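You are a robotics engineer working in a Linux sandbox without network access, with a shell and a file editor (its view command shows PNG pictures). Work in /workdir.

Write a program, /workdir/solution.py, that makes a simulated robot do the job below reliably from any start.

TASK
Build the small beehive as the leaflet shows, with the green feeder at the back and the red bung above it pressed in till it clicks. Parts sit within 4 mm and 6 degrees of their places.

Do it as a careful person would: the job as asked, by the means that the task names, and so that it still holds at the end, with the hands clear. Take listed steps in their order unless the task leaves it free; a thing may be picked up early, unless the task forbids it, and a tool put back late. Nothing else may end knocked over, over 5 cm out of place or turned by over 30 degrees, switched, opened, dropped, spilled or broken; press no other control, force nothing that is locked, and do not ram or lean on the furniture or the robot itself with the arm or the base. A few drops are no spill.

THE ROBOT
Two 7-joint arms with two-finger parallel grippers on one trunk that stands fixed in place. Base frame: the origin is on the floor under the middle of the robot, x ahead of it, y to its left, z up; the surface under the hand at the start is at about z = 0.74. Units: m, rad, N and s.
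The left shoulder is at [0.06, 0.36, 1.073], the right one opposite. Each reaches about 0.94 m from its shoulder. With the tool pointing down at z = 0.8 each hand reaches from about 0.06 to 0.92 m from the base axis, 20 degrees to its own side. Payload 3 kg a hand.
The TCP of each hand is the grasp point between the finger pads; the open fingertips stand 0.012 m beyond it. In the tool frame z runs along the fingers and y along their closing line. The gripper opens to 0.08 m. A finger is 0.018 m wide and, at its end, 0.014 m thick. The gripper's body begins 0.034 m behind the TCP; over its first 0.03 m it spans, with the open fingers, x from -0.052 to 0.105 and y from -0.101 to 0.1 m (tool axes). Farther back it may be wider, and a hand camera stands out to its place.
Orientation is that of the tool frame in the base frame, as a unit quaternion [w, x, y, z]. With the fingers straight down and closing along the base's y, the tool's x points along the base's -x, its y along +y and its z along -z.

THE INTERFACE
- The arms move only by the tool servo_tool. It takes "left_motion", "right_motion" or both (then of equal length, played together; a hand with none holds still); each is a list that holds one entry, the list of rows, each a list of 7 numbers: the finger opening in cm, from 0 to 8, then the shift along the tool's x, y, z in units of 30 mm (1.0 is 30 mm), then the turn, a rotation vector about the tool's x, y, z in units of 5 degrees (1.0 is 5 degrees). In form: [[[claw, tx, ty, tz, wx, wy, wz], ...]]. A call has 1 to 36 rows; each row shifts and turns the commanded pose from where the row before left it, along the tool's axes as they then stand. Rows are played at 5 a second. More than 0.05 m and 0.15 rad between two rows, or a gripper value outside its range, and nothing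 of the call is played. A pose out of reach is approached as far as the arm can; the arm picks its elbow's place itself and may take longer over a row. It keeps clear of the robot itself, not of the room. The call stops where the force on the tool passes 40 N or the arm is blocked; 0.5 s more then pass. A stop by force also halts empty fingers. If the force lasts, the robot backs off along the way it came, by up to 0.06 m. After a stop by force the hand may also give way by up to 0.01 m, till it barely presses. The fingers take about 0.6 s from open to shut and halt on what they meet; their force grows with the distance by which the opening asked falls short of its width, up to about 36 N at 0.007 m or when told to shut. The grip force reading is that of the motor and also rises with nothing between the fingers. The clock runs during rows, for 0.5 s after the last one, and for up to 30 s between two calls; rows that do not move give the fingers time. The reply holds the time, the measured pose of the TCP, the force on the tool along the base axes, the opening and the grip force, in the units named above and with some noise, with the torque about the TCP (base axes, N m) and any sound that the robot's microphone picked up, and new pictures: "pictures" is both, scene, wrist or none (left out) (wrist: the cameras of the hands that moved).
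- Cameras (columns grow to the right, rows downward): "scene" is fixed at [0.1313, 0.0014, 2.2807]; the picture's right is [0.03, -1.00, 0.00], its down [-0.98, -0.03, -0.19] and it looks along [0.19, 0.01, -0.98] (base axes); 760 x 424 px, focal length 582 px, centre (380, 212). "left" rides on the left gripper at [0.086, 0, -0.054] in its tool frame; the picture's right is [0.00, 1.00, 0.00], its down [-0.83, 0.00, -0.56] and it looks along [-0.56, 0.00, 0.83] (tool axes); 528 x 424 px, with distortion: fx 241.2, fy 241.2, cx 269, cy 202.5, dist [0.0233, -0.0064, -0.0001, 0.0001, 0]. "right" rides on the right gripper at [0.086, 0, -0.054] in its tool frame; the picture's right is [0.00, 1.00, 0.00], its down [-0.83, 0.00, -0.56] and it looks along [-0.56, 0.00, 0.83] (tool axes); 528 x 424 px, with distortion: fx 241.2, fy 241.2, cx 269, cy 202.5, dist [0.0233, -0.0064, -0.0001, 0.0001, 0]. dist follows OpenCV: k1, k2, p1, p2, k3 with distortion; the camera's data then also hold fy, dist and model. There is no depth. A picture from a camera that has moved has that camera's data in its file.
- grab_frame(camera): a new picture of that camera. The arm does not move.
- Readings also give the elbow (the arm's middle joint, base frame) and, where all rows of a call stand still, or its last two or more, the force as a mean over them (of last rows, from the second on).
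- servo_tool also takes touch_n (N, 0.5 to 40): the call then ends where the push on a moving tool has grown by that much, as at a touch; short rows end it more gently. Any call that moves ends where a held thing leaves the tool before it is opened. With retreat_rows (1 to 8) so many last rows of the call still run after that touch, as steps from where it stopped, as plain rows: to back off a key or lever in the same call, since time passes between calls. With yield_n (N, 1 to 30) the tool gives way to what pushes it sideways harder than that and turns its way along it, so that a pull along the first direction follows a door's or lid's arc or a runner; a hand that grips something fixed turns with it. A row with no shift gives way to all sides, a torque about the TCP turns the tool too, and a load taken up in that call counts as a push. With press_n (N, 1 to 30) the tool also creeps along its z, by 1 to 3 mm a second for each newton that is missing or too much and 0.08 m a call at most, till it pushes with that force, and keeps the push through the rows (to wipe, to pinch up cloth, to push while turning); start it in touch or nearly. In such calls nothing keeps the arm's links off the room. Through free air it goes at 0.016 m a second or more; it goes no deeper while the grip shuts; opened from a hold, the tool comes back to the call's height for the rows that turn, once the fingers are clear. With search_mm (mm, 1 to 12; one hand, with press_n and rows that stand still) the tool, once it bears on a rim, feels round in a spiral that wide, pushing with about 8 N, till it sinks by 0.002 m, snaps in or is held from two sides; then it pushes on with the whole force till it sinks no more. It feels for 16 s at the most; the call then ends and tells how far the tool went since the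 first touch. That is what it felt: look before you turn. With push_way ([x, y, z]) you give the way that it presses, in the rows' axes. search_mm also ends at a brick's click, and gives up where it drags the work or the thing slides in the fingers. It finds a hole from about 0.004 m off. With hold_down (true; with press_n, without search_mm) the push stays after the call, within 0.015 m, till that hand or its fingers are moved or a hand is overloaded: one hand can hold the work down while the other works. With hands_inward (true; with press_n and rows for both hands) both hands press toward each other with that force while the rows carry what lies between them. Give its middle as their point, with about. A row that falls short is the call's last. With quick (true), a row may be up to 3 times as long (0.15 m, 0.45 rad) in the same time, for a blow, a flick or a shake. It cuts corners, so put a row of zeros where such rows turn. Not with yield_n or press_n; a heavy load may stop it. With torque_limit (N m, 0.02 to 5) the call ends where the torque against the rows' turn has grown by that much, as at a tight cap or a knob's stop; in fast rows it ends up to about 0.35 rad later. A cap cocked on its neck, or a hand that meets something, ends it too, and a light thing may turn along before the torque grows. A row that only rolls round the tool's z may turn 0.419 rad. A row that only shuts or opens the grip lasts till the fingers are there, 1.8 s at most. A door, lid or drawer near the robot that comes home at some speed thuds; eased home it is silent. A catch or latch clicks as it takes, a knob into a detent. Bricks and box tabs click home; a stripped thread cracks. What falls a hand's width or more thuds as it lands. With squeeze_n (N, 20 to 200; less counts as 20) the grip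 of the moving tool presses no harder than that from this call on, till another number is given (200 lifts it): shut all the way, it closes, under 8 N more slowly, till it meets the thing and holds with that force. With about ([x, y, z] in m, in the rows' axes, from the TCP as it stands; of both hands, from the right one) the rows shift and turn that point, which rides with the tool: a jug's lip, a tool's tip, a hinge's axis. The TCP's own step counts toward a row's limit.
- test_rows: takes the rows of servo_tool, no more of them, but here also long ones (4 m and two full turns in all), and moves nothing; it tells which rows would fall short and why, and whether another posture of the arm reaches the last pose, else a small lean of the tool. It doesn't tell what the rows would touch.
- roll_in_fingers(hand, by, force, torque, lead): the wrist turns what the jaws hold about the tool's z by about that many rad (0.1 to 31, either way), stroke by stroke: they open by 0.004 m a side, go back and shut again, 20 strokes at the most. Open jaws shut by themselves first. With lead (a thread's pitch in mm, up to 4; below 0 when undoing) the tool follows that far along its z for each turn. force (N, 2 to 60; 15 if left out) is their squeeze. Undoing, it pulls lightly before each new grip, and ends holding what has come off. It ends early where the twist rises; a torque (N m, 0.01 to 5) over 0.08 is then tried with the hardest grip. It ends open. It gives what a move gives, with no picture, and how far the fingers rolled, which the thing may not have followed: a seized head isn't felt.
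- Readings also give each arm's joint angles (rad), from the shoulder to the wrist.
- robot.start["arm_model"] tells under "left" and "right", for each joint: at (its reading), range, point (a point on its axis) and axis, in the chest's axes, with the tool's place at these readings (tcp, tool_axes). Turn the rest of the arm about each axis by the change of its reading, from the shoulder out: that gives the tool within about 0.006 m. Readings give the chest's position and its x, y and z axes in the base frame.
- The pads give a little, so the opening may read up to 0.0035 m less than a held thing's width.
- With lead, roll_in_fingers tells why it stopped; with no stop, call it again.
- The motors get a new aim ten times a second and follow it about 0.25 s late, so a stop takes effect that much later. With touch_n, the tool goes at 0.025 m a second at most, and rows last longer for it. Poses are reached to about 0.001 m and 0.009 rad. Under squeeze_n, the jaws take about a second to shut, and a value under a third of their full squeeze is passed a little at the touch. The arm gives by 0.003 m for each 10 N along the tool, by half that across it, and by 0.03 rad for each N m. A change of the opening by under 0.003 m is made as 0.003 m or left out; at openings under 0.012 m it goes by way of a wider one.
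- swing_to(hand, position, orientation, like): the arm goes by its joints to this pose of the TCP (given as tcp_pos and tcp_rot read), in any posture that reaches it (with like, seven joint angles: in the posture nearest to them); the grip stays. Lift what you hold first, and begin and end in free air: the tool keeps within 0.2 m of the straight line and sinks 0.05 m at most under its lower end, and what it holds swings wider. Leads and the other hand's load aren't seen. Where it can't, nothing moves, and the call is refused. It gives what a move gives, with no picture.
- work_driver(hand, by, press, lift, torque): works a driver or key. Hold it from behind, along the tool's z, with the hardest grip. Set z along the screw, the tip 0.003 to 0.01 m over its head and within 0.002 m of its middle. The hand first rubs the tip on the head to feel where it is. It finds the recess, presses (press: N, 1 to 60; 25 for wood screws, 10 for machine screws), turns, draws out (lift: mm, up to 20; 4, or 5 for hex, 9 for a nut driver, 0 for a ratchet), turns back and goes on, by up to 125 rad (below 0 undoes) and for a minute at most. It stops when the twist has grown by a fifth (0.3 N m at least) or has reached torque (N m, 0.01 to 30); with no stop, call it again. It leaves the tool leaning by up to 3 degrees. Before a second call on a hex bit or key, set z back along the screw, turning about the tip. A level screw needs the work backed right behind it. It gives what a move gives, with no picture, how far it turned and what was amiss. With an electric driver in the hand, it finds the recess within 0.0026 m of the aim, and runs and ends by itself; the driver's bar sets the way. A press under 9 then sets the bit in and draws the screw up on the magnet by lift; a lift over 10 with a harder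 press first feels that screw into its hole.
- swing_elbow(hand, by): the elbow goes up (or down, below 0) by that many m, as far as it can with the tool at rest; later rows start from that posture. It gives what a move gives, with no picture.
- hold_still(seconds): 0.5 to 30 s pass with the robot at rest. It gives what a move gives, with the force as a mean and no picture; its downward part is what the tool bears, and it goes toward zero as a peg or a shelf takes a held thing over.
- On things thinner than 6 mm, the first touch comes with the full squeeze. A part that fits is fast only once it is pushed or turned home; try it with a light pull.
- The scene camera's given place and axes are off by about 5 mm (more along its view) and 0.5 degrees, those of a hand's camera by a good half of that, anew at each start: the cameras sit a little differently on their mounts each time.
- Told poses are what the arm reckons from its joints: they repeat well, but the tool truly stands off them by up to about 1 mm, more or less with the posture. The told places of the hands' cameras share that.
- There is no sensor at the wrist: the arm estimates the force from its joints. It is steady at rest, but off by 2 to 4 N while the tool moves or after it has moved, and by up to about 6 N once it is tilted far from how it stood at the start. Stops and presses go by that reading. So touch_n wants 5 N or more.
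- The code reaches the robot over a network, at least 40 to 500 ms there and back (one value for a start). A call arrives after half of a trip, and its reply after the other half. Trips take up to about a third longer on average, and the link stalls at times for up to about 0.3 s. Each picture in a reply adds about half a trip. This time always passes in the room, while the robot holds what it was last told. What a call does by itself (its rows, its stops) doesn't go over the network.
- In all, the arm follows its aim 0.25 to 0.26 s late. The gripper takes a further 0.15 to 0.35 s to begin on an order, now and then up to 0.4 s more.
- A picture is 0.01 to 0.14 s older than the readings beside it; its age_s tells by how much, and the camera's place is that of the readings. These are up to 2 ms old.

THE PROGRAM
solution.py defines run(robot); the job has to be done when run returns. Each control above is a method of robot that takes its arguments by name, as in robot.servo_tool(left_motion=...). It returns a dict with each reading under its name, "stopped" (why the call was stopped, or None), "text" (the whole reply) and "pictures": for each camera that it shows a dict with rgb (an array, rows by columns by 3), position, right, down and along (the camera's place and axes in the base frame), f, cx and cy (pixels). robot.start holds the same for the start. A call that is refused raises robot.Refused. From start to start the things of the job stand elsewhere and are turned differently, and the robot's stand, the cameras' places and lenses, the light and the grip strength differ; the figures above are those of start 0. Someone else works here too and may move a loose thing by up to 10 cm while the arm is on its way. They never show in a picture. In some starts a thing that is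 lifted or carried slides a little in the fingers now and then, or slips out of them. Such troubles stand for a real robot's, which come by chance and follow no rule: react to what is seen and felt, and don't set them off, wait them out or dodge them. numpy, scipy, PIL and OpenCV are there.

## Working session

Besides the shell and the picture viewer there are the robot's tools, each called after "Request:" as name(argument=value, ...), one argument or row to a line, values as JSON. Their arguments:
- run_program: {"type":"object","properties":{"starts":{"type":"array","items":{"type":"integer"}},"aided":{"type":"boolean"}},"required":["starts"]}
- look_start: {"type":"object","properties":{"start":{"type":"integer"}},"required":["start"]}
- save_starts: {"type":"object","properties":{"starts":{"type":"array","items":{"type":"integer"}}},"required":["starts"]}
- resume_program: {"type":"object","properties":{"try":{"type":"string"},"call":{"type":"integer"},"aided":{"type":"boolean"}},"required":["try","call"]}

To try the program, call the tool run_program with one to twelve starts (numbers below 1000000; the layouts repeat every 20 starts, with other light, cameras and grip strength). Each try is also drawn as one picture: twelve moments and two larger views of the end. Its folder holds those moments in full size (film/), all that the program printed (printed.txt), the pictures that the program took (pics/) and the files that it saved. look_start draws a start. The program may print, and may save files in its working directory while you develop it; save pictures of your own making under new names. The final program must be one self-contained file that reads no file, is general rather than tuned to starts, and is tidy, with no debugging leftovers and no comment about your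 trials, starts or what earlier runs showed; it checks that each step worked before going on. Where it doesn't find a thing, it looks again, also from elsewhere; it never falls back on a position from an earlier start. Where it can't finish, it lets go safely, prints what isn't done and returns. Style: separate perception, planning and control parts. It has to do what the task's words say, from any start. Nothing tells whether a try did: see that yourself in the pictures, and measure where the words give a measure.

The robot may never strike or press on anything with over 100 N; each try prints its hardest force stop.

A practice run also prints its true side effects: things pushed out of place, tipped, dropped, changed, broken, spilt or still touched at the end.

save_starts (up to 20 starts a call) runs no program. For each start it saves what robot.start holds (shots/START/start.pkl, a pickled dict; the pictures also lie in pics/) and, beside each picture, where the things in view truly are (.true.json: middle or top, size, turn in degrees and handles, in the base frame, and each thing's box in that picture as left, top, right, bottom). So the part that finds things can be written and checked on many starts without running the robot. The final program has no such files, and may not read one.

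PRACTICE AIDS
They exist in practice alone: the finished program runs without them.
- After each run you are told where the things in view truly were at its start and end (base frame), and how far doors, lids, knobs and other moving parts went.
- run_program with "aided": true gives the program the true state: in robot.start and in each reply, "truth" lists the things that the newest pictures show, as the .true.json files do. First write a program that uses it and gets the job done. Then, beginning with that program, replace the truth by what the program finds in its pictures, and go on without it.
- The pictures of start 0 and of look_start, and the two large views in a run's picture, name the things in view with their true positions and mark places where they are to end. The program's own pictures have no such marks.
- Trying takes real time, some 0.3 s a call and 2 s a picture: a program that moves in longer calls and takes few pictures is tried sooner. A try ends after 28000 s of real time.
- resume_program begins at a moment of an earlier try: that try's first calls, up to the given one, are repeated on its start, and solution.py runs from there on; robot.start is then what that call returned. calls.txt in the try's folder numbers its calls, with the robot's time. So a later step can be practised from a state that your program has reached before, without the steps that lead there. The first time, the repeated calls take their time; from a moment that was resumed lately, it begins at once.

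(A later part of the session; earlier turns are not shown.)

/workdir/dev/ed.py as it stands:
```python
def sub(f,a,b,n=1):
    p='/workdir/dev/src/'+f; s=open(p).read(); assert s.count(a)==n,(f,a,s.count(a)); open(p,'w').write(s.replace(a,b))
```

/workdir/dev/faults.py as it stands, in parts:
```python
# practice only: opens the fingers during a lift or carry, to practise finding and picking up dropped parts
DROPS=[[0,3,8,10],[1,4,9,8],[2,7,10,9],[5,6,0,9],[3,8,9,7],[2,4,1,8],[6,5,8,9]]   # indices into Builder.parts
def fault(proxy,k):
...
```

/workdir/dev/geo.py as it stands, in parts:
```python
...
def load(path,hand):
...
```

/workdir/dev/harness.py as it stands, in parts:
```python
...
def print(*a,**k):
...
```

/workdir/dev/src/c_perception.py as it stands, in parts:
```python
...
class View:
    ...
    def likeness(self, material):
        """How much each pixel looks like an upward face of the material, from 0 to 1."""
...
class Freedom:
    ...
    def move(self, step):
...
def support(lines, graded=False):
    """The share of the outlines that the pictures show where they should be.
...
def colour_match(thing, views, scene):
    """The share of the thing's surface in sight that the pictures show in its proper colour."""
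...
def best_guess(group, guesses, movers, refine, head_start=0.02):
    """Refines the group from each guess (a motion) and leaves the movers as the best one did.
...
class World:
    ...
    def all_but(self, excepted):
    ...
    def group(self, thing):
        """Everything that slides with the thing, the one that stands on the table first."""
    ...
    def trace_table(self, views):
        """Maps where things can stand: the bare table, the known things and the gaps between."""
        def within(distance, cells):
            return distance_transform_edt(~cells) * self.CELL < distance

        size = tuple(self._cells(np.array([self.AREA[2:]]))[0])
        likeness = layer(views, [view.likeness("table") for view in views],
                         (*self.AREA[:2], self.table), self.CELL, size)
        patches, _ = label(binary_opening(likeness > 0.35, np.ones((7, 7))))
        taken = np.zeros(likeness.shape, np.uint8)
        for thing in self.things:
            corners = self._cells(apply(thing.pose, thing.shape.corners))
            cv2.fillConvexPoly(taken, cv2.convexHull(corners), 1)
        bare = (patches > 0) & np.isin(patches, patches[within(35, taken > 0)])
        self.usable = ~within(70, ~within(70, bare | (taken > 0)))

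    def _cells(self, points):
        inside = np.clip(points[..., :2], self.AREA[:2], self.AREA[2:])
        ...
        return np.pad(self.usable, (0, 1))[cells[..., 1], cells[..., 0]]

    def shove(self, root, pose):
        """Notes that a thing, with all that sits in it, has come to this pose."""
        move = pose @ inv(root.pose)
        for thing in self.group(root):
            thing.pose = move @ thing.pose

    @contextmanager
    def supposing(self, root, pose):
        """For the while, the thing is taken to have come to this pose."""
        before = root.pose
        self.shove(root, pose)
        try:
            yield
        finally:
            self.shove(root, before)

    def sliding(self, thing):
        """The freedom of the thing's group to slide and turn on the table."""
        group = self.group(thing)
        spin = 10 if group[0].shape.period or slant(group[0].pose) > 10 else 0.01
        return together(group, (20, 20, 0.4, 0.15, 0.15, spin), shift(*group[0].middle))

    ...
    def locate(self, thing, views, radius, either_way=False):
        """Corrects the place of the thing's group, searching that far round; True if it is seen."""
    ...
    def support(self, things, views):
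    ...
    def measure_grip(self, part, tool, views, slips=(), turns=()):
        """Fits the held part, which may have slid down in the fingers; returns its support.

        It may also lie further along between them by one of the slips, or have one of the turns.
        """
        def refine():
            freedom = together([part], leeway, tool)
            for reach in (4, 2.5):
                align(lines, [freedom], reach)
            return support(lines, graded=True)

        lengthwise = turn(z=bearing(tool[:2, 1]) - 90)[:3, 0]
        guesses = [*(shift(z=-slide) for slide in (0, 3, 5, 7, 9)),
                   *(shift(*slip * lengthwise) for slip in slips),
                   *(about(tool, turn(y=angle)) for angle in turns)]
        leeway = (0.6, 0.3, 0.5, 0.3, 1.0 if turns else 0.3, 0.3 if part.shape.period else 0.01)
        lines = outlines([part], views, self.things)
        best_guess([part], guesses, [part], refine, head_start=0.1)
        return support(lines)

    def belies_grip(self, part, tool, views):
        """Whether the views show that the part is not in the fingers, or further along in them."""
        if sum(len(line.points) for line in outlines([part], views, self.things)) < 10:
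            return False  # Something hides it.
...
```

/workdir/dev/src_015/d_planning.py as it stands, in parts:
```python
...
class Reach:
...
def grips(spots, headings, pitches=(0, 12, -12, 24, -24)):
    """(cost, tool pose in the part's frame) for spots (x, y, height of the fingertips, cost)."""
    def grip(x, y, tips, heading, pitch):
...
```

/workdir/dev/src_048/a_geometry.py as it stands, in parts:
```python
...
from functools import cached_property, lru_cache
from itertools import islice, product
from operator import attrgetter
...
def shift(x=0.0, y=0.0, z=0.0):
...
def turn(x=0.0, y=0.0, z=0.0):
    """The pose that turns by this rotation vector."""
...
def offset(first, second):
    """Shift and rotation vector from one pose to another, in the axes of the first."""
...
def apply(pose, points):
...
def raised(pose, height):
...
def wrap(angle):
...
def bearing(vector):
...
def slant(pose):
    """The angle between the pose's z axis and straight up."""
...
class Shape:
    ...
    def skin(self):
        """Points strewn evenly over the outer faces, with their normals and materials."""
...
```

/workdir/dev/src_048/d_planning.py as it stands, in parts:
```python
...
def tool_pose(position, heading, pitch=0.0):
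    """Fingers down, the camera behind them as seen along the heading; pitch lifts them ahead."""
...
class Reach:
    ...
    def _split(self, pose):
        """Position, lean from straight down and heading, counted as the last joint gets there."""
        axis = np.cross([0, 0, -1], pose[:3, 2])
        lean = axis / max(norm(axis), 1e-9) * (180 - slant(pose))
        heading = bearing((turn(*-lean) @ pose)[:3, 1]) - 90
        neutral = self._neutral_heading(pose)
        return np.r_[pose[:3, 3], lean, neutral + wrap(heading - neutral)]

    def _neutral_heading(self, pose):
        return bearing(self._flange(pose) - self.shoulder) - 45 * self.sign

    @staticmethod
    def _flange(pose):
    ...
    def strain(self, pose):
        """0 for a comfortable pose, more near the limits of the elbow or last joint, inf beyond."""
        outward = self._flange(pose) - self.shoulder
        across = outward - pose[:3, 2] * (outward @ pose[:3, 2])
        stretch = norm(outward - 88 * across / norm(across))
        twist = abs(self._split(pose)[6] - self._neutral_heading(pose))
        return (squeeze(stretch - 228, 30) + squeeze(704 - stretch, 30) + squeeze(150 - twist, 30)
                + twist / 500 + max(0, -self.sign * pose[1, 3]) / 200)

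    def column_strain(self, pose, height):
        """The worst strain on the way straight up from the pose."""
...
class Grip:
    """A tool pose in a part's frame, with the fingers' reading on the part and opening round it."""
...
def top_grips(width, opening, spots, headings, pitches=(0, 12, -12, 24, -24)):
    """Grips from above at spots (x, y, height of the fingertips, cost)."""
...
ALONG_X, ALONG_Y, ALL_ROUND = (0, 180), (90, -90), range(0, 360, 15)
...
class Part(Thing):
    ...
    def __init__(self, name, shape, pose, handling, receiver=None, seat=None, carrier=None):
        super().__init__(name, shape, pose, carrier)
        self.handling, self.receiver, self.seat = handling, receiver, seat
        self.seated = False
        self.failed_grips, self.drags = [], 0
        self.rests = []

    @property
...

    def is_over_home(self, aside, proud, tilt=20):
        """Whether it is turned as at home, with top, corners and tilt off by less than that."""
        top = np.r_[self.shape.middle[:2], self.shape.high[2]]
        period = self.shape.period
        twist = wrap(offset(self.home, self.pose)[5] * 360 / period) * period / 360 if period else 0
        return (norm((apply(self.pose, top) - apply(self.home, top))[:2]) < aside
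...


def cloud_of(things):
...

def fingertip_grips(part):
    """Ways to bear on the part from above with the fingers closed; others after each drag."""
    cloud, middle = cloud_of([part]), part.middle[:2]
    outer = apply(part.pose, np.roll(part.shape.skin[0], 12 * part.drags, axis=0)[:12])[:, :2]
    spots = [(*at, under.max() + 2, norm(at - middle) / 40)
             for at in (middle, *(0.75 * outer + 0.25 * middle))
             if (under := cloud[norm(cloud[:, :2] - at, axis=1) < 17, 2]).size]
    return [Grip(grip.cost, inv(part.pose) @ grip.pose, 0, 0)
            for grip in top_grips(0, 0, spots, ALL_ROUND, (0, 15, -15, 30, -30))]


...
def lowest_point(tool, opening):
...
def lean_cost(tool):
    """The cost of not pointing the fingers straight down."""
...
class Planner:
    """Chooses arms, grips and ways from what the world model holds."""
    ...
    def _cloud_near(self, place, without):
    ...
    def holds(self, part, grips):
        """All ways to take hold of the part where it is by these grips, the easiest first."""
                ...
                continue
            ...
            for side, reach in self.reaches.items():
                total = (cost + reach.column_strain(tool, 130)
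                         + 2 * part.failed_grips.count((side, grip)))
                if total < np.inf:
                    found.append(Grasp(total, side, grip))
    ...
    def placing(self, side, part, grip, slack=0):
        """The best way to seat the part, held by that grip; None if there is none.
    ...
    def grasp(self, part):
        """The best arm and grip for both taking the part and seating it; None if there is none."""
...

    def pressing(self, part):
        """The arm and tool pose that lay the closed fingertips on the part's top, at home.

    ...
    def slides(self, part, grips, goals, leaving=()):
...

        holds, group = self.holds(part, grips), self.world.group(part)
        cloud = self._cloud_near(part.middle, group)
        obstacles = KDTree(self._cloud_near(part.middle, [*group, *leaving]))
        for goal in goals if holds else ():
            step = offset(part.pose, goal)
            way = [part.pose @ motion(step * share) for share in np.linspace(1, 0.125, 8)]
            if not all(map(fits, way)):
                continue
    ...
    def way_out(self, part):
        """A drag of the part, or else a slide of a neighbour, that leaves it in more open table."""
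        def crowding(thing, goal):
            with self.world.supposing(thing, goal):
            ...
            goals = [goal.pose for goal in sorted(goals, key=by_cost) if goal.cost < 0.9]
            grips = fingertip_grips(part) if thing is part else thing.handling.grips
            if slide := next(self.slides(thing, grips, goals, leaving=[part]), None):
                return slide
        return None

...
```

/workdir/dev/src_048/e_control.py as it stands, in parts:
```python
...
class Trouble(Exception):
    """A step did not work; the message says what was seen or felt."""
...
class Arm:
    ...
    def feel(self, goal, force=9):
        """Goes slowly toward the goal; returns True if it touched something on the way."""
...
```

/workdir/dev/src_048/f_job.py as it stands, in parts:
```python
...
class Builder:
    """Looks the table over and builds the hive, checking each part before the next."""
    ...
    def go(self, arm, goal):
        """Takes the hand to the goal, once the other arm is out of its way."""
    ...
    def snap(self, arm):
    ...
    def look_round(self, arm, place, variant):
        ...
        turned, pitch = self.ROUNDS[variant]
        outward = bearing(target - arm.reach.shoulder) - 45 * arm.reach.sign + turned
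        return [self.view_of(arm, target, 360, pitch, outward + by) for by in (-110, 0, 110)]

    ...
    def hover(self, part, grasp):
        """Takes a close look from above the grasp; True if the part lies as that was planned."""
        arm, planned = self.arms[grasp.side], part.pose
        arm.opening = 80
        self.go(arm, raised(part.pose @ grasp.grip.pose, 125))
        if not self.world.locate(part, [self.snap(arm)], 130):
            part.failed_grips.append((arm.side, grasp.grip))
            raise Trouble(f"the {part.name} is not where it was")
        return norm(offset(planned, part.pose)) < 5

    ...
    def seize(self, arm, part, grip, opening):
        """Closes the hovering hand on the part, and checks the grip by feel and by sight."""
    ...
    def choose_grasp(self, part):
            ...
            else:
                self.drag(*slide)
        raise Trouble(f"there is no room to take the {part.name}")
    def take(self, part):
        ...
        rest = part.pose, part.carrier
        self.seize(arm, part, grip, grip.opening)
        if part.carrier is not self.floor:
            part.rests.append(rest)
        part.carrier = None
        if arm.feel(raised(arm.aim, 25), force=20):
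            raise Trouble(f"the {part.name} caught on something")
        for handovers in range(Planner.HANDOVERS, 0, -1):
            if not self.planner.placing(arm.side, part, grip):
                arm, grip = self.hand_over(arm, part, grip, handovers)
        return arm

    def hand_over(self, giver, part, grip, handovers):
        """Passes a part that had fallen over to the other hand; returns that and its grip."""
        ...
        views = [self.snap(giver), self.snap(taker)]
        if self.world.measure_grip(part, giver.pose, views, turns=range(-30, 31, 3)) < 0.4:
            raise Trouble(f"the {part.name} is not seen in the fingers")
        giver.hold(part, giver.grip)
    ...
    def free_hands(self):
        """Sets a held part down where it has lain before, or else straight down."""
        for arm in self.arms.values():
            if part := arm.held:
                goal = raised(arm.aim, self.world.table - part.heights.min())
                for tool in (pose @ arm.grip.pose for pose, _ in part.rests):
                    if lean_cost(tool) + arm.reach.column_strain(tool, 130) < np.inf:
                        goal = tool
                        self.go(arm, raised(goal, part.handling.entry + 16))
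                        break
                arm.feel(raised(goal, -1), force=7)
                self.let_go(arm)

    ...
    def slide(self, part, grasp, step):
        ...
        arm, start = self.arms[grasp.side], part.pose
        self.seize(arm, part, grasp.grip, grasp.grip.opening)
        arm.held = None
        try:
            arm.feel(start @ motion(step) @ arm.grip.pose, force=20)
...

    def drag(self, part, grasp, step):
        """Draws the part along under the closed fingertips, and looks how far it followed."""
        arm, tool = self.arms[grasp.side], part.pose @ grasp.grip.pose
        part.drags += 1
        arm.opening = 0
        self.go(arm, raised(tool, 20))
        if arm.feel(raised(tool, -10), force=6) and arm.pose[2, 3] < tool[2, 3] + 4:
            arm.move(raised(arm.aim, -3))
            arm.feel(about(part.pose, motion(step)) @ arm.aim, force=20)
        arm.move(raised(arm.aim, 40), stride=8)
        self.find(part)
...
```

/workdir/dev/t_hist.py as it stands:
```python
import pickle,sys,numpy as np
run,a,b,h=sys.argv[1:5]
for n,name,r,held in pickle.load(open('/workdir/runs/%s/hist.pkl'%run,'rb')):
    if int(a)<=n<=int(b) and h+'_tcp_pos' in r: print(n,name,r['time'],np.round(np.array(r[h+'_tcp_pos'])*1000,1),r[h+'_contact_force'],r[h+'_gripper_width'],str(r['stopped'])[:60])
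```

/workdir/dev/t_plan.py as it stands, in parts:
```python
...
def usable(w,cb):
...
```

```bash
cd /workdir/dev; python - <<'E'
exec(open('/workdir/dev/ed.py').read())
sub('c_perception.py','''        best_guess([part], guesses, [part], refine, head_start=0.1)
        return support(lines)
''','''        best_guess([part], guesses, [part], refine, head_start=0.1)
        if part.shape.period:
            return support(lines)
        # A round part has too few edges to be judged by them alone.
        return max(support(lines), colour_match(part, views, self.things))
''')
sub('f_job.py','''        if self.world.measure_grip(part, giver.pose, views, turns=range(-30, 31, 3)) < 0.4:
''','''        turns = range(-30, 31, 3) if part.shape.period else ()
        if self.world.measure_grip(part, giver.pose, views, turns=turns) < 0.4:
''')
# footprints / open spots
sub('c_perception.py','''        taken = np.zeros(likeness.shape, np.uint8)
        for thing in self.things:
            corners = self._cells(apply(thing.pose, thing.shape.corners))
            cv2.fillConvexPoly(taken, cv2.convexHull(corners), 1)
        bare = (patches > 0) & np.isin(patches, patches[within(35, taken > 0)])
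        self.usable = ~within(70, ~within(70, bare | (taken > 0)))

''','''        taken = self._footprints(self.things, likeness.shape)
        bare = (patches > 0) & np.isin(patches, patches[within(35, taken)])
        self.usable = ~within(70, ~within(70, bare | taken))

    def _footprints(self, things, shape):
        taken = np.zeros(shape, np.uint8)
        for thing in things:
            corners = self._cells(apply(thing.pose, thing.shape.corners))
            cv2.fillConvexPoly(taken, cv2.convexHull(corners), 1)
        return taken > 0

    def open_places(self, without):
        """Places on the table, those farthest from its edges and from all other things first."""
        free = self.usable & ~self._footprints(self.all_but(without), self.usable.shape)
        room = distance_transform_edt(np.pad(free, 1))[1:-1, 1:-1]
        rows, columns = np.unravel_index(np.argsort(-room, axis=None)[::10], room.shape)
        return self.AREA[:2] + self.CELL * np.c_[columns, rows]

''')
sub('d_planning.py','''        neutral = self._neutral_heading(pose)
        return np.r_[pose[:3, 3], lean, neutral + wrap(heading - neutral)]

    def _neutral_heading(self, pose):
        return bearing(self._flange(pose) - self.shoulder) - 45 * self.sign
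''','''        neutral = self.neutral_heading(self._flange(pose))
        return np.r_[pose[:3, 3], lean, neutral + wrap(heading - neutral)]

    def neutral_heading(self, place):
        """The hand's heading over that place with the last joint in the middle of its range."""
        return bearing(place[:2] - self.shoulder[:2]) - 45 * self.sign
''')
sub('d_planning.py','''self._split(pose)[6] - self._neutral_heading(pose))''','''self._split(pose)[6] - self.neutral_heading(self._flange(pose)))''')
sub('f_job.py','''        outward = bearing(target - arm.reach.shoulder) - 45 * arm.reach.sign + turned
''','''        outward = arm.reach.neutral_heading(target) + turned
''')
sub('d_planning.py','''    def pressing(self, part):
''','''    def resting(self, side, part, grip):
        """A tool pose that sets a held part down where it has lain before, or on open table."""
        def tools():
            yield from (pose @ grip.pose for pose, _ in part.rests)
            for place in self.world.open_places(without=[part]):
                tool = tool_pose((*place, 0), reach.neutral_heading(place))
                heights = apply(tool @ inv(grip.pose), part.shape.corners)[:, 2]
                yield raised(tool, self.world.table - min(lowest_point(tool, 0), *heights))

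        reach = self.reaches[side]
        return next(tool for tool in tools()
                    if lean_cost(tool) + reach.column_strain(tool, 130) < np.inf)

    def pressing(self, part):
''')
sub('f_job.py','''        """Sets a held part down where it has lain before, or else straight down."""
        for arm in self.arms.values():
            if part := arm.held:
                goal = raised(arm.aim, self.world.table - part.heights.min())
                for tool in (pose @ arm.grip.pose for pose, _ in part.rests):
                    if lean_cost(tool) + arm.reach.column_strain(tool, 130) < np.inf:
                        goal = tool
                        self.go(arm, raised(goal, part.handling.entry + 16))
                        break
                arm.feel(raised(goal, -1), force=7)
''','''        """Sets down any part that is held."""
        for arm in self.arms.values():
            if part := arm.held:
                tool = self.planner.resting(arm.side, part, arm.grip)
                self.go(arm, raised(tool, part.handling.entry + 16))
                arm.feel(raised(tool, -1), force=7)
''')
# failures by tool pose
sub('d_planning.py','''        self.failed_grips, self.drags = [], 0
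        self.rests = []
''','''        self.failures = []  # The arms and tool poses with which taking it went wrong.
        self.rests = []  # The poses in which it has lain, each with what it sat in.
        self.drags = 0
''')
sub('d_planning.py','''                total = (cost + reach.column_strain(tool, 130)
                         + 2 * part.failed_grips.count((side, grip)))
''','''                total = cost + reach.column_strain(tool, 130) + sum(
                    3 * np.exp(-norm(offset(tool, pose)) / 40)
                    for arm, pose in part.failures if arm == side)
''')
sub('f_job.py','''        arm, planned = self.arms[grasp.side], part.pose
        arm.opening = 80
        self.go(arm, raised(part.pose @ grasp.grip.pose, 125))
        if not self.world.locate(part, [self.snap(arm)], 130):
            part.failed_grips.append((arm.side, grasp.grip))
            raise Trouble(f"the {part.name} is not where it was")
''','''        arm, planned, tool = self.arms[grasp.side], part.pose, part.pose @ grasp.grip.pose
        arm.opening = 80
        with part.tried_from(arm.side, tool):
            self.go(arm, raised(tool, 125))
            if not self.world.locate(part, [self.snap(arm)], 130):
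                raise Trouble(f"the {part.name} is not where it was")
''')
sub('d_planning.py','''    def is_over_home(self''','''    @contextmanager
    def tried_from(self, side, tool):
        """Counts this arm and tool pose among the failures, unless the block runs to its end."""
        self.failures.append((side, tool))
        yield
        self.failures.pop()

    def is_over_home(self''')
E
grep -n "failed_grips" src/*.py *.py
```

```text
src/f_job.py:222:        part.failed_grips.append((arm.side, grip))
src/f_job.py:237:                part.failed_grips.pop()
```

```bash
cd /workdir/dev; python - <<'E'
exec(open('/workdir/dev/ed.py').read())
sub('d_planning.py','''    def tried_from(self, side, tool):
        """Counts this arm and tool pose among the failures, unless the block runs to its end."""
        self.failures.append((side, tool))
''','''    def tried_with(self, side, grip):
        """Counts this arm and grip among the failures, unless the block runs to its end."""
        self.failures.append((side, self.pose @ grip.pose))
''')
sub('f_job.py','''        arm, planned, tool = self.arms[grasp.side], part.pose, part.pose @ grasp.grip.pose
        arm.opening = 80
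        with part.tried_from(arm.side, tool):
            self.go(arm, raised(tool, 125))
''','''        arm, planned = self.arms[grasp.side], part.pose
        arm.opening = 80
        with part.tried_with(arm.side, grasp.grip):
            self.go(arm, raised(part.pose @ grasp.grip.pose, 125))
''')
sub('f_job.py','''        part.failed_grips.append((arm.side, grip))
''','')
sub('f_job.py','''                part.failed_grips.pop()
''','')
sub('f_job.py','''        self.seize(arm, part, grip, grip.opening)
        if part.carrier is not self.floor:
            part.rests.append(rest)
        part.carrier = None
        if arm.feel(raised(arm.aim, 25), force=20):
            raise Trouble(f"the {part.name} caught on something")
        for handovers in range(Planner.HANDOVERS, 0, -1):
            if not self.planner.placing(arm.side, part, grip):
                arm, grip = self.hand_over(arm, part, grip, handovers)
        return arm
''','''        with part.tried_with(arm.side, grip):
            self.seize(arm, part, grip, grip.opening)
            if part.carrier is not self.floor:
                part.rests.append(rest)
            part.carrier = None
            if arm.feel(raised(arm.aim, 25), force=20):
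                raise Trouble(f"the {part.name} caught on something")
            for handovers in range(Planner.HANDOVERS, 0, -1):
                if not self.planner.placing(arm.side, part, grip):
                    arm, grip = self.hand_over(arm, part, grip, handovers)
        return arm
''')
sub('f_job.py','''        self.seize(arm, part, grasp.grip, grasp.grip.opening)
        arm.held = None
''','''        with part.tried_with(arm.side, grasp.grip):
            self.seize(arm, part, grasp.grip, grasp.grip.opening)
        arm.held = None
''')
sub('f_job.py','''        if arm.feel(raised(tool, -10), force=6) and arm.pose[2, 3] < tool[2, 3] + 4:
''','''        lowest = raised(tool, self.world.table + 2 - lowest_point(tool, 0))
        if arm.feel(lowest, force=6) and arm.pose[2, 3] < tool[2, 3] + 4:
''')
E
./build.sh; cat t_plan.py | head -30; ls ../runs/048_start521/d | grep state | head -30 | tr '\n' ' '
```

```text
2156 /workdir/solution.py
0
from load import *
from layouts import things
MAP={'floor':'hive floor','body':'hive body','roof':'hive roof','bung':'feed bung'}
def setup(i):
    st=pickle.load(open(f'/workdir/shots/{i}/start.pkl','rb')); R={s:Reach(s,st) for s in('left','right')}
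    T={x['name']:x for x in things(i)}; groups,parts=kit(740); w=World()
    for g in groups:
        if g[0].name=='queen cage' and 'queen cage' not in T: T['queen cage']=dict(centre=[.5,-.45],yaw=0)
        x=T[MAP.get(g[0].name,g[0].name)]; M=shift(*1000*np.array(x['centre'][:2]))@turn(z=x['yaw'])@shift(*-g[0].shape.middle[:2])
        for t in g: t.pose=M@t.pose
        w.things+=g
    return R,w,parts,groups[0][0]
def usable(w,cb):
    w.usable=np.zeros((276,164),bool); (c0,r0),(c1,r1)=w._cells(np.array([cb[:2]+(-160,-130),cb[:2]+(400,950)])); w.usable[r0:r1,c0:c1]=True
if __name__=='__main__':
  for i in map(int,sys.argv[1:]) if sys.argv[1:] else range(20):
    R,w,parts,floor=setup(i); out=[]; t0=time.time(); P=Planner(R,w); cb=w.things[-1].middle
    usable(w,cb)
    for p in parts:
        g=P.grasp(p)
        if not g:
            sl=P.room_for(p); out.append('[%s]'%(sl and '%s %s'%(sl.part.name[-5:],sl.step[[0,1,5]].round())))
            if sl: w.shove(sl.part,sl.part.pose@motion(sl.step)); g=P.grasp(p)
        out.append('NONE' if not g else '%s%.1f'%(g.side[0],g.cost)+('p%d'%round(180-slant(g.grip.pose)) if slant(g.grip.pose)<179 else '')+('(%d,%d)'%tuple(g.grip.pose[:2,3]) if norm(g.grip.pose[:2,3])>1 else ''))
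        p.pose=p.home; p.carrier=floor
    side,tool=P.pressing(parts[-3]); out.append('PRESS %s %.0f'%(side[0],180-slant(tool)))
    print(i,' '.join(out),'%.1fs'%(time.time()-t0))
033_state_install.pkl 061_state_install.pkl 075_state_find.pkl 083_state_install.pkl 099_state_find.pkl 106_state_install.pkl 143_state_install.pkl 154_state_find.pkl 164_state_install.pkl 188_state_install.pkl 214_state_install.pkl 227_state_find.pkl 237_state_install.pkl 241_state_find.pkl 252_state_find.pkl 265_state_find.pkl 276_state_find.pkl 289_state_find.pkl 298_state_find.pkl 304_state_install.pkl 308_state_find.pkl 323_state_find.pkl 338_state_find.pkl 351_state_find.pkl 363_state_find.pkl 370_state_find.pkl 376_state_install.pkl 382_state_find.pkl 393_state_find.pkl 406_state_find.pkl 
```

```bash
cd /workdir/dev; python - <<'E'
exec(open('/workdir/dev/ed.py').read())
sub('f_job.py','''        """Sets down any part that is held."""
        for arm in self.arms.values():
            if part := arm.held:
                tool = self.planner.resting(arm.side, part, arm.grip)
                self.go(arm, raised(tool, part.handling.entry + 16))
                arm.feel(raised(tool, -1), force=7)
''','''        """Sets down any part that is held, as near to the planned place as the hand gets."""
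        for arm in self.arms.values():
            if part := arm.held:
                tool = self.planner.resting(arm.side, part, arm.grip)
                with suppress(Trouble):
                    self.go(arm, raised(tool, part.handling.entry + 16))
            if arm.held:
                arm.feel(raised(arm.aim, tool[2, 3] - arm.aim[2, 3] - 1), force=7)
''')
E
./build.sh; python t_plan.py 2>&1 | cut -c1-170; sed -i 's/^DROPS=\[\[/DROPS=[] and [[/' faults.py; head -2 faults.py; cp resume_part.py resume.py; echo "048_start521 237 1" > plan; cp sol_harness.py ../solution.py; sed -n 235,240p ../runs/048_start521/calls.txt
```

```text
2158 /workdir/solution.py
0
0 l1.9 l0.2(-64,0) l4.0 l3.8 l2.0 l3.8 l2.2 l0.4 l3.5 r2.2 l0.7 PRESS l 0 2.4s
1 l1.7 l0.2(-64,0) l3.9 l3.7 l1.9 l3.7 l2.1 l3.1p12 r3.2p12 r2.7p12 l0.7 PRESS l 0 2.2s
2 l1.8 l0.8(0,-94) l3.9 l3.7 l1.9 l4.4p12 l3.0(-25,0) l0.6 r3.0p12 r4.0 l0.5 PRESS l 0 2.3s
3 [body [-2. 40. -0.]] l2.2(13,0) l0.2(-64,0) l3.9 l3.7 l1.9 l3.7 l2.1 r0.5 r4.9p24 r3.3p24 r0.4 PRESS l 0 2.8s
4 [block [ 39. -10.   0.]] l3.5(38,0) l0.2(-64,0) l4.5p12 l4.3p12 l2.5p12 l4.4p12 r3.3 l1.9 r3.1p24 l3.4 r0.5 PRESS l 0 2.9s
5 l1.8 l0.2(64,0) l3.9 l3.7 l1.9 l3.7 l2.1 l0.7 r3.1p12 r3.5 l1.3p12 PRESS l 0 2.2s
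6 l2.1(-13,0) l0.2(-64,0) l3.9 l3.7 l1.9 l3.7 l2.1 r0.5 r2.0 r2.6p12 r0.4 PRESS l 0 2.3s
7 l1.8 l0.3(64,0) l3.9 l3.7 l1.9 l3.7 l2.2 r0.3 r1.9 r1.9 r0.2 PRESS r 0 2.2s
8 l4.0(-26,0) l0.1(-64,0) l4.5p12 l4.3p12 l2.5p12 l4.4p12 l3.6p12 l1.4p12 r2.9p12 r2.6 l0.9 PRESS l 0 2.3s
9 l1.8 l0.3(-64,0) l3.9 l3.7 l1.9 l3.7 l2.1 l0.6 r3.5p12 r3.9 l0.7 PRESS l 0 2.0s
10 l1.7 l0.2(64,0) l3.9 l3.7 l1.9 l3.7 [stand [19. 35. -0.]] l2.6 l0.4 r3.0 r3.1 l0.3 PRESS l 0 2.9s
11 l3.0(-26,0) l0.2(64,0) l4.5p12 l4.4p12 l2.5p12 l5.4p12(-25,0) r4.7(-25,0) r0.8 r2.8p12 l1.7 r0.7 PRESS l 0 2.3s
12 l1.9 l0.8(0,94) l3.9 l3.7 l1.9 l6.2p24(-25,0) l6.3p24(-40,0) l0.8 r2.7 r3.5 r1.4p12 PRESS l 0 2.0s
13 [block [-23.  33.   0.]] l3.0(-38,0) l0.2(-64,0) l3.9 l3.6 l1.9 l3.7 l2.1 l0.4 r5.1p24 r4.7p24 l0.2 PRESS l 0 3.8s
14 l1.8 l0.2(64,0) l3.9 l3.7 l1.9 l4.5(-25,0) l4.6p12(-25,0) l0.5 r3.2 r3.5 r1.2 PRESS l 0 2.3s
15 l3.9(13,0) l0.2(64,0) l4.0 l3.7 l1.9 l3.7 l2.2 r0.4 r2.2 l2.6p12 r0.3 PRESS l 0 2.4s
16 l2.0 l0.2(64,0) l4.5 l3.7 l1.9 l4.5(-25,0) l3.0(-25,0) r0.5 r2.4p12 r2.0 r0.4 PRESS r 0 2.1s
17 l1.8 l0.2(64,0) l3.9 l3.7 l1.9 l3.7 l6.9p24(-40,0) l0.5 r2.8 r2.2 r1.5p12 PRESS l 0 2.0s
18 l2.0 l0.3(64,0) l3.9 l3.7 l1.9 l3.7 l3.0(-25,0) r0.6 r2.4 r1.8 r0.5 PRESS l 0 2.0s
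19 l4.1(-26,0) l0.2(64,0) l3.9 l3.7 l1.9 l3.7 l2.1 r0.7 r2.2 r2.9p12 r0.6 PRESS l 0 2.0s
# practice only: opens the fingers during a lift or carry, to practise finding and picking up dropped parts
DROPS=[] and [[0,3,8,10],[1,4,9,8],[2,7,10,9],[5,6,0,9],[3,8,9,7],[2,4,1,8],[6,5,8,9]]   # indices into Builder.parts
235 632.4 s servo_tool
236 633.8 s servo_tool
237 634.2 s grab_frame
238 655.8 s servo_tool
239 661.5 s servo_tool
240 663.9 s servo_tool
```

Request:
resume_program(
  try="048_start521",
  call=237,
  aided=true,
)

```text
start 521: the program ran to its end; ended at 4004 s after 744 calls; force stops 0; side effects: none; picture: runs/049_start521/film.png
truly, at the start (base frame, m): hive floor middle [0.703, 0.128, 0.767], turned 90.0 degrees; entrance block middle [0.563, 0.558, 0.748], turned 143.0 degrees; hive body middle [0.717, 0.341, 0.796], turned -81.0 degrees; comb frame middle [0.436, 0.415, 0.793], turned -10.0 degrees; comb frame middle [0.43, 0.382, 0.793], turned -10.0 degrees; comb frame middle [0.419, 0.315, 0.793], turned -10.0 degrees; comb frame middle [0.413, 0.281, 0.793], turned -10.0 degrees; frame feeder middle [0.425, 0.348, 0.793], turned -10.0 degrees; crown board middle [0.418, -0.109, 0.751], turned -10.0 degrees; queen cage middle [0.546, -0.382, 0.767], turned 124.0 degrees; hive roof middle [0.644, -0.09, 0.782], turned 81.0 degrees; feed bung middle [0.387, -0.307, 0.75], turned 168.0 degrees; frame stand middle [0.425, 0.348, 0.789], turned -10.0 degrees; cage block middle [0.47, -0.275, 0.755], turned -90.0 degrees
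truly, at the end (base frame, m): hive floor middle [0.704, 0.116, 0.767], turned 91.0 degrees; entrance block middle [0.78, 0.118, 0.776], turned 91.0 degrees; hive body middle [0.687, 0.114, 0.84], turned -89.0 degrees; comb frame middle [0.654, 0.115, 0.844], turned -89.0 degrees; comb frame middle [0.657, 0.214, 0.78], turned -179.0 degrees; comb frame middle [0.418, 0.311, 0.793], turned -10.0 degrees; comb frame middle [0.412, 0.278, 0.793], turned -10.0 degrees; frame feeder middle [0.62, 0.114, 0.844], turned -89.0 degrees; crown board middle [0.418, -0.109, 0.751], turned -10.0 degrees; queen cage middle [0.546, -0.382, 0.767], turned 124.0 degrees; hive roof middle [0.644, -0.09, 0.782], turned 81.0 degrees; feed bung middle [0.387, -0.307, 0.75], turned 168.0 degrees; frame stand middle [0.424, 0.344, 0.789], turned -10.0 degrees
Trouble: there is no room to take the comb frame.
Trouble: there is no room to take the comb frame.
Trouble: there is no room to take the comb frame.
Trouble: there is no room to take the comb frame.
Trouble: there is no room to take the comb frame.
Trouble: there is no room to take the comb frame.
Trouble: there is no room to take the comb frame.
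Trouble: there is no room to take the comb frame.
Trouble: there is no room to take the comb frame.
Trouble: there is no room to take the comb frame.
Stopped gave up on the comb frame
```

```bash
cd /workdir/dev; grep -v "short \[" ../runs/049_start521/log.txt | cut -c1-200 | head -34; python t_hist.py 049_start521 237 275 left
```

```text
237    0 RESUME /workdir/runs/048_start521/d/237_state_install.pkl 0.0
237    0 plan comb frame None 0.5s
237    0 room_for comb frame None 0.0s
237    0 way_out comb frame ('comb frame', 'left', 0, array([-16.4, -25.5,  28.8]), 30, array([ 28.5, 106.3,   0. ]), array([ 0.,  0., -0.])) 2.5s
250  681 locate floor True 0.74 [703.3 127.  767.4] 89.7 0.9s
250  681 landed comb frame 0.74 [ -74.6  -32.1   13.4 -106.3 -108.6   32.4] 4.4s
250  681 landed comb frame 0.74 [ -74.6  -32.1   13.4 -106.3 -108.6   32.4] 4.9s
250  681 fallen comb frame True [654.7 225.5 779.4] 146 14.0s
250  681 plan comb frame None 0.3s
250  681 room_for comb frame None 0.0s
250  681 way_out comb frame ('comb frame', 'left', 0, array([ 43.2, -29. ,  29.3]), 30, array([ 28.5, 106.3,  -0. ]), array([ 0.,  0., -0.])) 2.8s
263  741 locate floor True 0.74 [703.4 127.2 767.2] 89.7 0.8s
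263  741 landed comb frame 0.73 [ -74.2  -31.9   12.4 -105.5 -108.9   31.9] 4.5s
263  741 landed comb frame 0.73 [ -74.2  -31.9   12.4 -105.5 -108.9   31.9] 4.7s
263  741 fallen comb frame True [655.3 225.2 778.3] 146 13.4s
263  741 plan comb frame None 0.3s
263  741 room_for comb frame None 0.0s
263  741 way_out comb frame ('comb frame', 'left', 0, array([ -1.9, -24.9,  27.4]), 30, array([ 28.5, 106.3,   0. ]), array([0., 0., 0.])) 2.7s
276  801 locate floor True 0.73 [703.4 126.9 767.5] 89.7 0.8s
276  801 landed comb frame 0.74 [ -74.2  -31.8   12.4 -105.6 -108.8   32. ] 4.3s
276  801 landed comb frame 0.74 [ -74.2  -31.8   12.4 -105.6 -108.8   32. ] 4.8s
276  801 fallen comb frame True [655.2 225.  778.8] 146 13.1s
276  801 plan comb frame None 0.3s
276  801 room_for comb frame None 0.0s
276  801 way_out comb frame ('comb frame', 'left', 0, array([-20. , -25.1,  32.4]), 30, array([ 28.5, 106.3,   0. ]), array([-0., -0.,  0.])) 2.8s
289  861 locate floor True 0.74 [703.2 126.3 767.3] 89.8 0.9s
289  861 landed comb frame 0.78 [ -74.6  -31.4   13.2 -106.5 -108.3   32.9] 4.5s
289  861 landed comb frame 0.78 [ -74.6  -31.4   13.2 -106.5 -108.3   32.9] 5.0s
289  861 fallen comb frame True [654.8 224.8 779.5] 145 14.0s
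289  861 plan comb frame None 0.3s
289  861 room_for comb frame None 0.0s
289  861 way_out comb frame ('comb frame', 'left', 0, array([ 25.2, -24.6,  30.3]), 30, array([ 28.5, 106.3,  -0. ]), array([-0., -0., -0.])) 2.8s
305  926 locate floor True 0.74 [703.6 126.  767.3] 89.9 0.9s
305  926 landed comb frame 0.78 [ -74.2  -31.7   11.6 -105.2 -108.4   32.6] 4.5s
238 servo_tool 644.5 [637.1 240.6 942. ] [-3.4, -0.1, -2.8] 0.0 None
239 servo_tool 650.5 [636.9 239.6 825.5] [-3.1, 1.1, -1.7] 0.0 None
240 servo_tool 653.1 [637.4 241.1 793.9] [-3.1, 1.6, -1.9] 0.0 stopped in row 9 (left hand): the force on the tool changed 
241 servo_tool 654.5 [637.2 240.9 793.6] [-4.5, 3.7, 2.7] 0.0 None
242 servo_tool 660.0 [665.5 345.7 791.6] [-0.9, 3.2, -2.2] 0.0 None
243 servo_tool 662.4 [666.2 345.3 832.2] [-2.1, 2.0, -2.0] 0.0 None
244 servo_tool 666.0 [665.2 345.  943.2] [-1.9, 1.1, -2.8] 0.0801 None
245 servo_tool 670.6 [ 745.8  246.6 1043.7] [-0.8, 1.9, -0.5] 0.0801 None
247 servo_tool 675.6 [ 604.3  305.9 1043.8] [-3.2, 2.4, -2.5] 0.0801 None
249 servo_tool 680.6 [ 597.   152.8 1043.2] [-1.1, 3.9, -0.2] 0.0801 None
251 servo_tool 705.0 [697.4 242.2 942.7] [-2.5, 1.8, -0.3] 0.0 None
252 servo_tool 710.7 [696.7 243.1 828.8] [-3.2, 1.2, -1.3] 0.0 None
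253 servo_tool 713.6 [697.  243.5 790. ] [-2.3, 2.3, -2.3] 0.0 stopped in row 10 (left hand): the force on the tool changed
254 servo_tool 715.0 [697.4 244.6 788.2] [-4.3, 4.5, 0.1] 0.0 None
255 servo_tool 720.5 [725.2 350.  786.8] [-3.0, 1.5, -1.4] 0.0 None
256 servo_tool 723.0 [725.  350.7 827.4] [-2.6, 0.9, -1.0] 0.0 None
257 servo_tool 726.6 [725.1 350.5 941.8] [-3.2, 3.0, -2.3] 0.0801 None
258 servo_tool 731.1 [ 747.1  245.3 1044.1] [-2.5, 2.6, -0.7] 0.0801 None
260 servo_tool 736.1 [ 604.5  304.6 1044.1] [-3.2, 3.0, -0.2] 0.0801 None
262 servo_tool 741.2 [ 597.4  151.8 1044.1] [-1.8, 3.7, 0.0] 0.0801 None
264 servo_tool 765.1 [653.1 237.4 942.2] [-1.8, 1.7, -0.5] 0.0 None
265 servo_tool 771.1 [653.  236.2 826.7] [-3.1, 1.7, -1.6] 0.0 None
266 servo_tool 773.7 [652.4 236.8 795.3] [-1.8, 1.8, -2.3] 0.0 stopped in row 8 (left hand): the force on the tool changed 
267 servo_tool 775.1 [652.7 237.3 793.9] [-3.7, 3.1, 1.2] 0.0 None
268 servo_tool 780.8 [679.8 342.6 792.4] [-3.6, 2.2, -1.2] 0.0 None
269 servo_tool 783.1 [680.1 342.6 832. ] [-2.4, 2.9, -1.5] 0.0 None
270 servo_tool 786.7 [680.  342.6 942.1] [-3.6, 2.9, -1.3] 0.0798 None
271 servo_tool 790.9 [ 746.4  244.4 1043.4] [-1.8, 2.5, -1.4] 0.0798 None
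273 servo_tool 795.9 [ 605.4  304.8 1044. ] [-1.7, 1.0, -2.2] 0.0798 None
275 servo_tool 800.9 [ 597.3  151.3 1043.7] [-1.0, 3.1, 0.0] 0.0798 None
```

```bash
cd /workdir/dev; python - <<'E'
exec(open('/workdir/dev/ed.py').read())
sub('a_geometry.py','from itertools import islice, product','from itertools import chain, islice, product')
sub('d_planning.py','''def fingertip_grips(part):
    """Ways to bear on the part from above with the fingers closed; others after each drag."""
    cloud, middle = cloud_of([part]), part.middle[:2]
    outer = apply(part.pose, np.roll(part.shape.skin[0], 12 * part.drags, axis=0)[:12])[:, :2]
    spots = [(*at, under.max() + 2, norm(at - middle) / 40)
             for at in (middle, *(0.75 * outer + 0.25 * middle))
             if (under := cloud[norm(cloud[:, :2] - at, axis=1) < 17, 2]).size]
    return [Grip(grip.cost, inv(part.pose) @ grip.pose, 0, 0)
            for grip in top_grips(0, 0, spots, ALL_ROUND, (0, 15, -15, 30, -30))]
''','''def closed_grips(part, spots):
    """Poses of the closed fingertips at spots in the base frame, as grips on the part."""
    return [Grip(grip.cost, inv(part.pose) @ grip.pose, 0, 0)
            for grip in top_grips(0, 0, spots, ALL_ROUND, (0, 15, -15, 30, -30))]


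def drag_grips(part):
    """Ways to bear on the part from above; others after each nudge."""
    cloud, middle = cloud_of([part]), part.middle[:2]
    outer = apply(part.pose, np.roll(part.shape.skin[0], 12 * part.nudges, axis=0)[:12])[:, :2]
    return closed_grips(part, [(*at, under.max() + 2, norm(at - middle) / 40)
                               for at in (middle, *(0.75 * outer + 0.25 * middle))
                               if (under := cloud[norm(cloud[:, :2] - at, axis=1) < 17, 2]).size])


def push_grips(part, goal):
    """Ways to stand the fingertips behind the part, for pushing it toward the goal."""
    frame = shift(*part.middle) @ turn(z=bearing((goal - part.pose)[:2, 3]))
    x, y, z = apply(inv(frame), cloud_of([part])).T
    spots = [(x[abs(y - aside) < 17].min() - 17, aside, z.min() + 4)
             for aside in np.linspace(y.min() + 6, y.max() - 6, 5)]
    return closed_grips(part, [(*apply(frame, np.array(at)), abs(at[1]) / 20) for at in spots])
''')
sub('d_planning.py','        self.drags = 0\n','        self.nudges = 0\n')
sub('d_planning.py','''        """A drag of the part, or else a slide of a neighbour, that leaves it in more open table."""
''','''        """A nudge of the part, or else a slide of a neighbour, that leaves it in more open table.

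        Nudges drag and push by turns: a flat part follows a drag, a leaning one only a push.
        """
''')
sub('d_planning.py','''            grips = fingertip_grips(part) if thing is part else thing.handling.grips
            if slide := next(self.slides(thing, grips, goals, leaving=[part]), None):
                return slide
''','''            if thing is part:
                drags = self.slides(part, drag_grips(part), goals)
                pushes = (slide for goal in goals
                          for slide in self.slides(part, push_grips(part, goal), [goal]))
                slides = chain(pushes, drags) if part.nudges % 2 else chain(drags, pushes)
            else:
                slides = self.slides(thing, thing.handling.grips, goals, leaving=[part])
            if slide := next(slides, None):
                return slide
''')
sub('d_planning.py','''        holds, group = self.holds(part, grips), self.world.group(part)
        cloud = self._cloud_near(part.middle, group)
        obstacles = KDTree(self._cloud_near(part.middle, [*group, *leaving]))
        for goal in goals if holds else ():
''','''        holds, group = self.holds(part, grips), self.world.group(part)
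        if not holds:
            return
        cloud = self._cloud_near(part.middle, group)
        obstacles = KDTree(self._cloud_near(part.middle, [*group, *leaving]))
        for goal in goals:
''')
sub('f_job.py','self.drag(*slide)','self.nudge(*slide)')
sub('f_job.py','''    def drag(self, part, grasp, step):
        """Draws the part along under the closed fingertips, and looks how far it followed."""
        arm, tool = self.arms[grasp.side], part.pose @ grasp.grip.pose
        part.drags += 1
        arm.opening = 0
        self.go(arm, raised(tool, 20))
        lowest = raised(tool, self.world.table + 2 - lowest_point(tool, 0))
        if arm.feel(lowest, force=6) and arm.pose[2, 3] < tool[2, 3] + 4:
            arm.move(raised(arm.aim, -3))
            arm.feel(''','''    def nudge(self, part, grasp, step):
        """Drags or pushes the part with the closed fingertips, and looks how far it went."""
        arm, tool = self.arms[grasp.side], part.pose @ grasp.grip.pose
        part.nudges += 1
        arm.opening = 0
        self.go(arm, raised(tool, 20))
        touched = arm.feel(raised(tool, self.world.table + 3 - lowest_point(tool, 0)), force=6)
        if arm.pose[2, 3] < tool[2, 3] + 4:
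            if touched:
                arm.move(raised(arm.aim, -3))
            arm.feel(''')
E
./build.sh; cat > t_push.py <<'E'
from load import *
class R: pass
def state(path,run_start=0):
    st=pickle.load(open('/workdir/shots/0/start.pkl','rb')); d=pickle.load(open(path,'rb')); r=R(); r.start=dict(st,arm_model=d['model']); b=Builder(r)
    w=b.world; allt=[t for g in b.groups for t in g]; at=lambda i:None if i is None else allt[i]
    for t,(p,c,s,rs) in zip(allt,d['things']): t.pose,t.carrier,t.seated,t.rests=p,at(c),s,[(p,at(c)) for p,c in rs]
    w.things=[allt[i] for i in d['present']]; w.table,w.usable=d['table'],d['outline']
    return b,at(d['part'])
if __name__=='__main__':
  for a in sys.argv[1:]:
    run,n=a.split(':'); b,p=state(glob.glob('/workdir/runs/%s/d/%03d_state_install.pkl'%(run,int(n)))[0])
    for k in range(4):
        p.nudges=k; t=time.time(); s=b.planner.way_out(p)
        print(a,p.name,p.middle,k,s and (s.part.name,s.grasp.side,(s.part.pose@s.grasp.grip.pose)[:3,3],round(180-slant(s.part.pose@s.grasp.grip.pose)),s.part.pose[:3,:3]@s.step[:3]),'%.1fs'%(time.time()-t))
    g=p.handling.grips[0]
    for side in ('left','right'):
        p.rests=[]; t=time.time(); print('   rest',side,b.planner.resting(side,p,g)[:3,3],'%.1fs'%(time.time()-t))
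E
python t_push.py 048_start521:237 048_start526:353 048_start522:507 048_start522:634 048_start526:411
```

```text
2183 /workdir/solution.py
0
048_start521:237 comb frame [654.   226.62 781.41] 0 ('comb frame', 'left', array([637.27, 240.04, 807.08]), 30, array([ 28.47, 106.25,   0.  ])) 3.5s
048_start521:237 comb frame [654.   226.62 781.41] 1 ('comb frame', 'left', array([735.07, 231.28, 759.61]), 30, array([-77.78,  77.78,   0.  ])) 6.1s
048_start521:237 comb frame [654.   226.62 781.41] 2 ('comb frame', 'left', array([650.77, 238.03, 808.43]), 30, array([ 28.47, 106.25,   0.  ])) 2.4s
048_start521:237 comb frame [654.   226.62 781.41] 3 ('comb frame', 'left', array([735.07, 231.28, 759.61]), 30, array([-77.78,  77.78,   0.  ])) 5.9s
   rest left [735.   435.   824.91] 0.0s
   rest right [ 685.   -365.    824.91] 0.1s
048_start526:353 bung [ 530.2  -137.39  753.56] 0 ('bung', 'right', array([ 530.2 , -137.39,  781.55]), 0, array([-56.57, -56.57,  -0.  ])) 3.1s
048_start526:353 bung [ 530.2  -137.39  753.56] 1 ('bung', 'right', array([ 557.3 , -121.35,  757.5 ]), 15, array([-95.26, -55.  ,   0.  ])) 2.0s
048_start526:353 bung [ 530.2  -137.39  753.56] 2 ('bung', 'right', array([ 530.2 , -137.39,  781.55]), 0, array([-56.57, -56.57,   0.  ])) 2.9s
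048_start526:353 bung [ 530.2  -137.39  753.56] 3 ('bung', 'right', array([ 557.3 , -121.35,  757.5 ]), 15, array([-95.26, -55.  ,  -0.  ])) 2.2s
   rest left [795.   365.   759.97] 0.0s
   rest right [ 545.   -490.    759.97] 0.1s
048_start522:507 queen cage [ 698.69 -319.65  749.39] 0 ('queen cage', 'right', array([ 698.69, -319.65,  776.71]), 0, array([ 20.71, -77.27,   0.  ])) 1.7s
048_start522:507 queen cage [ 698.69 -319.65  749.39] 1 ('queen cage', 'right', array([ 686.37, -276.1 ,  755.48]), 0, array([ 20.71, -77.27,   0.  ])) 0.7s
048_start522:507 queen cage [ 698.69 -319.65  749.39] 2 ('queen cage', 'right', array([ 698.69, -319.65,  776.71]), 0, array([ 20.71, -77.27,   0.  ])) 1.6s
048_start522:507 queen cage [ 698.69 -319.65  749.39] 3 ('queen cage', 'right', array([ 686.37, -276.1 ,  755.48]), 0, array([ 20.71, -77.27,   0.  ])) 0.8s
   rest left [755.   430.   795.15] 0.0s
   rest right [ 655.   -325.    795.15] 0.1s
048_start522:634 queen cage [619.34 179.84 904.2 ] 0 None 44.6s
048_start522:634 queen cage [619.34 179.84 904.2 ] 1 None 45.1s
048_start522:634 queen cage [619.34 179.84 904.2 ] 2 None 44.8s
048_start522:634 queen cage [619.34 179.84 904.2 ] 3 None 44.6s
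   rest left [760.   430.   795.15] 0.0s
   rest right [ 655.   -320.    795.15] 0.1s
048_start526:411 bung [534.87   0.8  908.9 ] 0 None 34.3s
048_start526:411 bung [534.87   0.8  908.9 ] 1 None 35.1s
048_start526:411 bung [534.87   0.8  908.9 ] 2 None 34.0s
048_start526:411 bung [534.87   0.8  908.9 ] 3 None 34.1s
   rest left [795.   365.   759.97] 0.0s
   rest right [ 545.   -485.    759.97] 0.1s
```

```bash
cd /workdir/dev; python - <<'E'
exec(open('/workdir/dev/ed.py').read())
sub('d_planning.py','''                slides = chain(pushes, drags) if part.nudges % 2 else chain(drags, pushes)
''','''                push_first = part.nudges % 2 and part.shape.period
                slides = chain(pushes, drags) if push_first else chain(drags, pushes)
''')
sub('d_planning.py','''        Nudges drag and push by turns: a flat part follows a drag, a leaning one only a push.
''','''        A flat part follows a drag, a leaning one only a push, so the two take turns. A round
        one might roll away from a push.
''')
E
./build.sh; cp resume_part.py resume.py; echo "Builder.ATTEMPTS=2" >> resume.py; cp sol_harness.py ../solution.py; cat plan
```

```text
2185 /workdir/solution.py
0
048_start521 237 1
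```

Request:
resume_program(
  try="048_start521",
  call=237,
  aided=true,
)

```text
start 521: the program ran to its end; ended at 1348 s after 163 calls; force stops 1, the hardest at 40 N; side effects: none; picture: runs/050_start521/film.png
truly, at the start (base frame, m): hive floor middle [0.703, 0.128, 0.767], turned 90.0 degrees; entrance block middle [0.563, 0.558, 0.748], turned 143.0 degrees; hive body middle [0.717, 0.341, 0.796], turned -81.0 degrees; comb frame middle [0.436, 0.415, 0.793], turned -10.0 degrees; comb frame middle [0.43, 0.382, 0.793], turned -10.0 degrees; comb frame middle [0.419, 0.315, 0.793], turned -10.0 degrees; comb frame middle [0.413, 0.281, 0.793], turned -10.0 degrees; frame feeder middle [0.425, 0.348, 0.793], turned -10.0 degrees; crown board middle [0.418, -0.109, 0.751], turned -10.0 degrees; queen cage middle [0.546, -0.382, 0.767], turned 124.0 degrees; hive roof middle [0.644, -0.09, 0.782], turned 81.0 degrees; feed bung middle [0.387, -0.307, 0.75], turned 168.0 degrees; frame stand middle [0.425, 0.348, 0.789], turned -10.0 degrees; cage block middle [0.47, -0.275, 0.755], turned -90.0 degrees
truly, at the end (base frame, m): hive floor middle [0.703, 0.128, 0.767], turned 90.0 degrees; entrance block middle [0.779, 0.127, 0.776], turned 90.0 degrees; hive body middle [0.686, 0.127, 0.84], turned -90.0 degrees; comb frame middle [0.652, 0.127, 0.844], turned -90.0 degrees; comb frame middle [0.597, 0.237, 0.775], turned -174.0 degrees; comb frame middle [0.418, 0.311, 0.793], turned -10.0 degrees; comb frame middle [0.412, 0.278, 0.793], turned -10.0 degrees; frame feeder middle [0.618, 0.128, 0.844], turned -90.0 degrees; crown board middle [0.418, -0.109, 0.751], turned -10.0 degrees; queen cage middle [0.546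, -0.382, 0.767], turned 124.0 degrees; hive roof middle [0.644, -0.09, 0.782], turned 81.0 degrees; feed bung middle [0.387, -0.307, 0.75], turned 168.0 degrees; frame stand middle [0.424, 0.344, 0.789], turned -10.0 degrees
Trouble: there is no room to take the comb frame.
Trouble: there is no room to take the comb frame.
Stopped gave up on the comb frame
```

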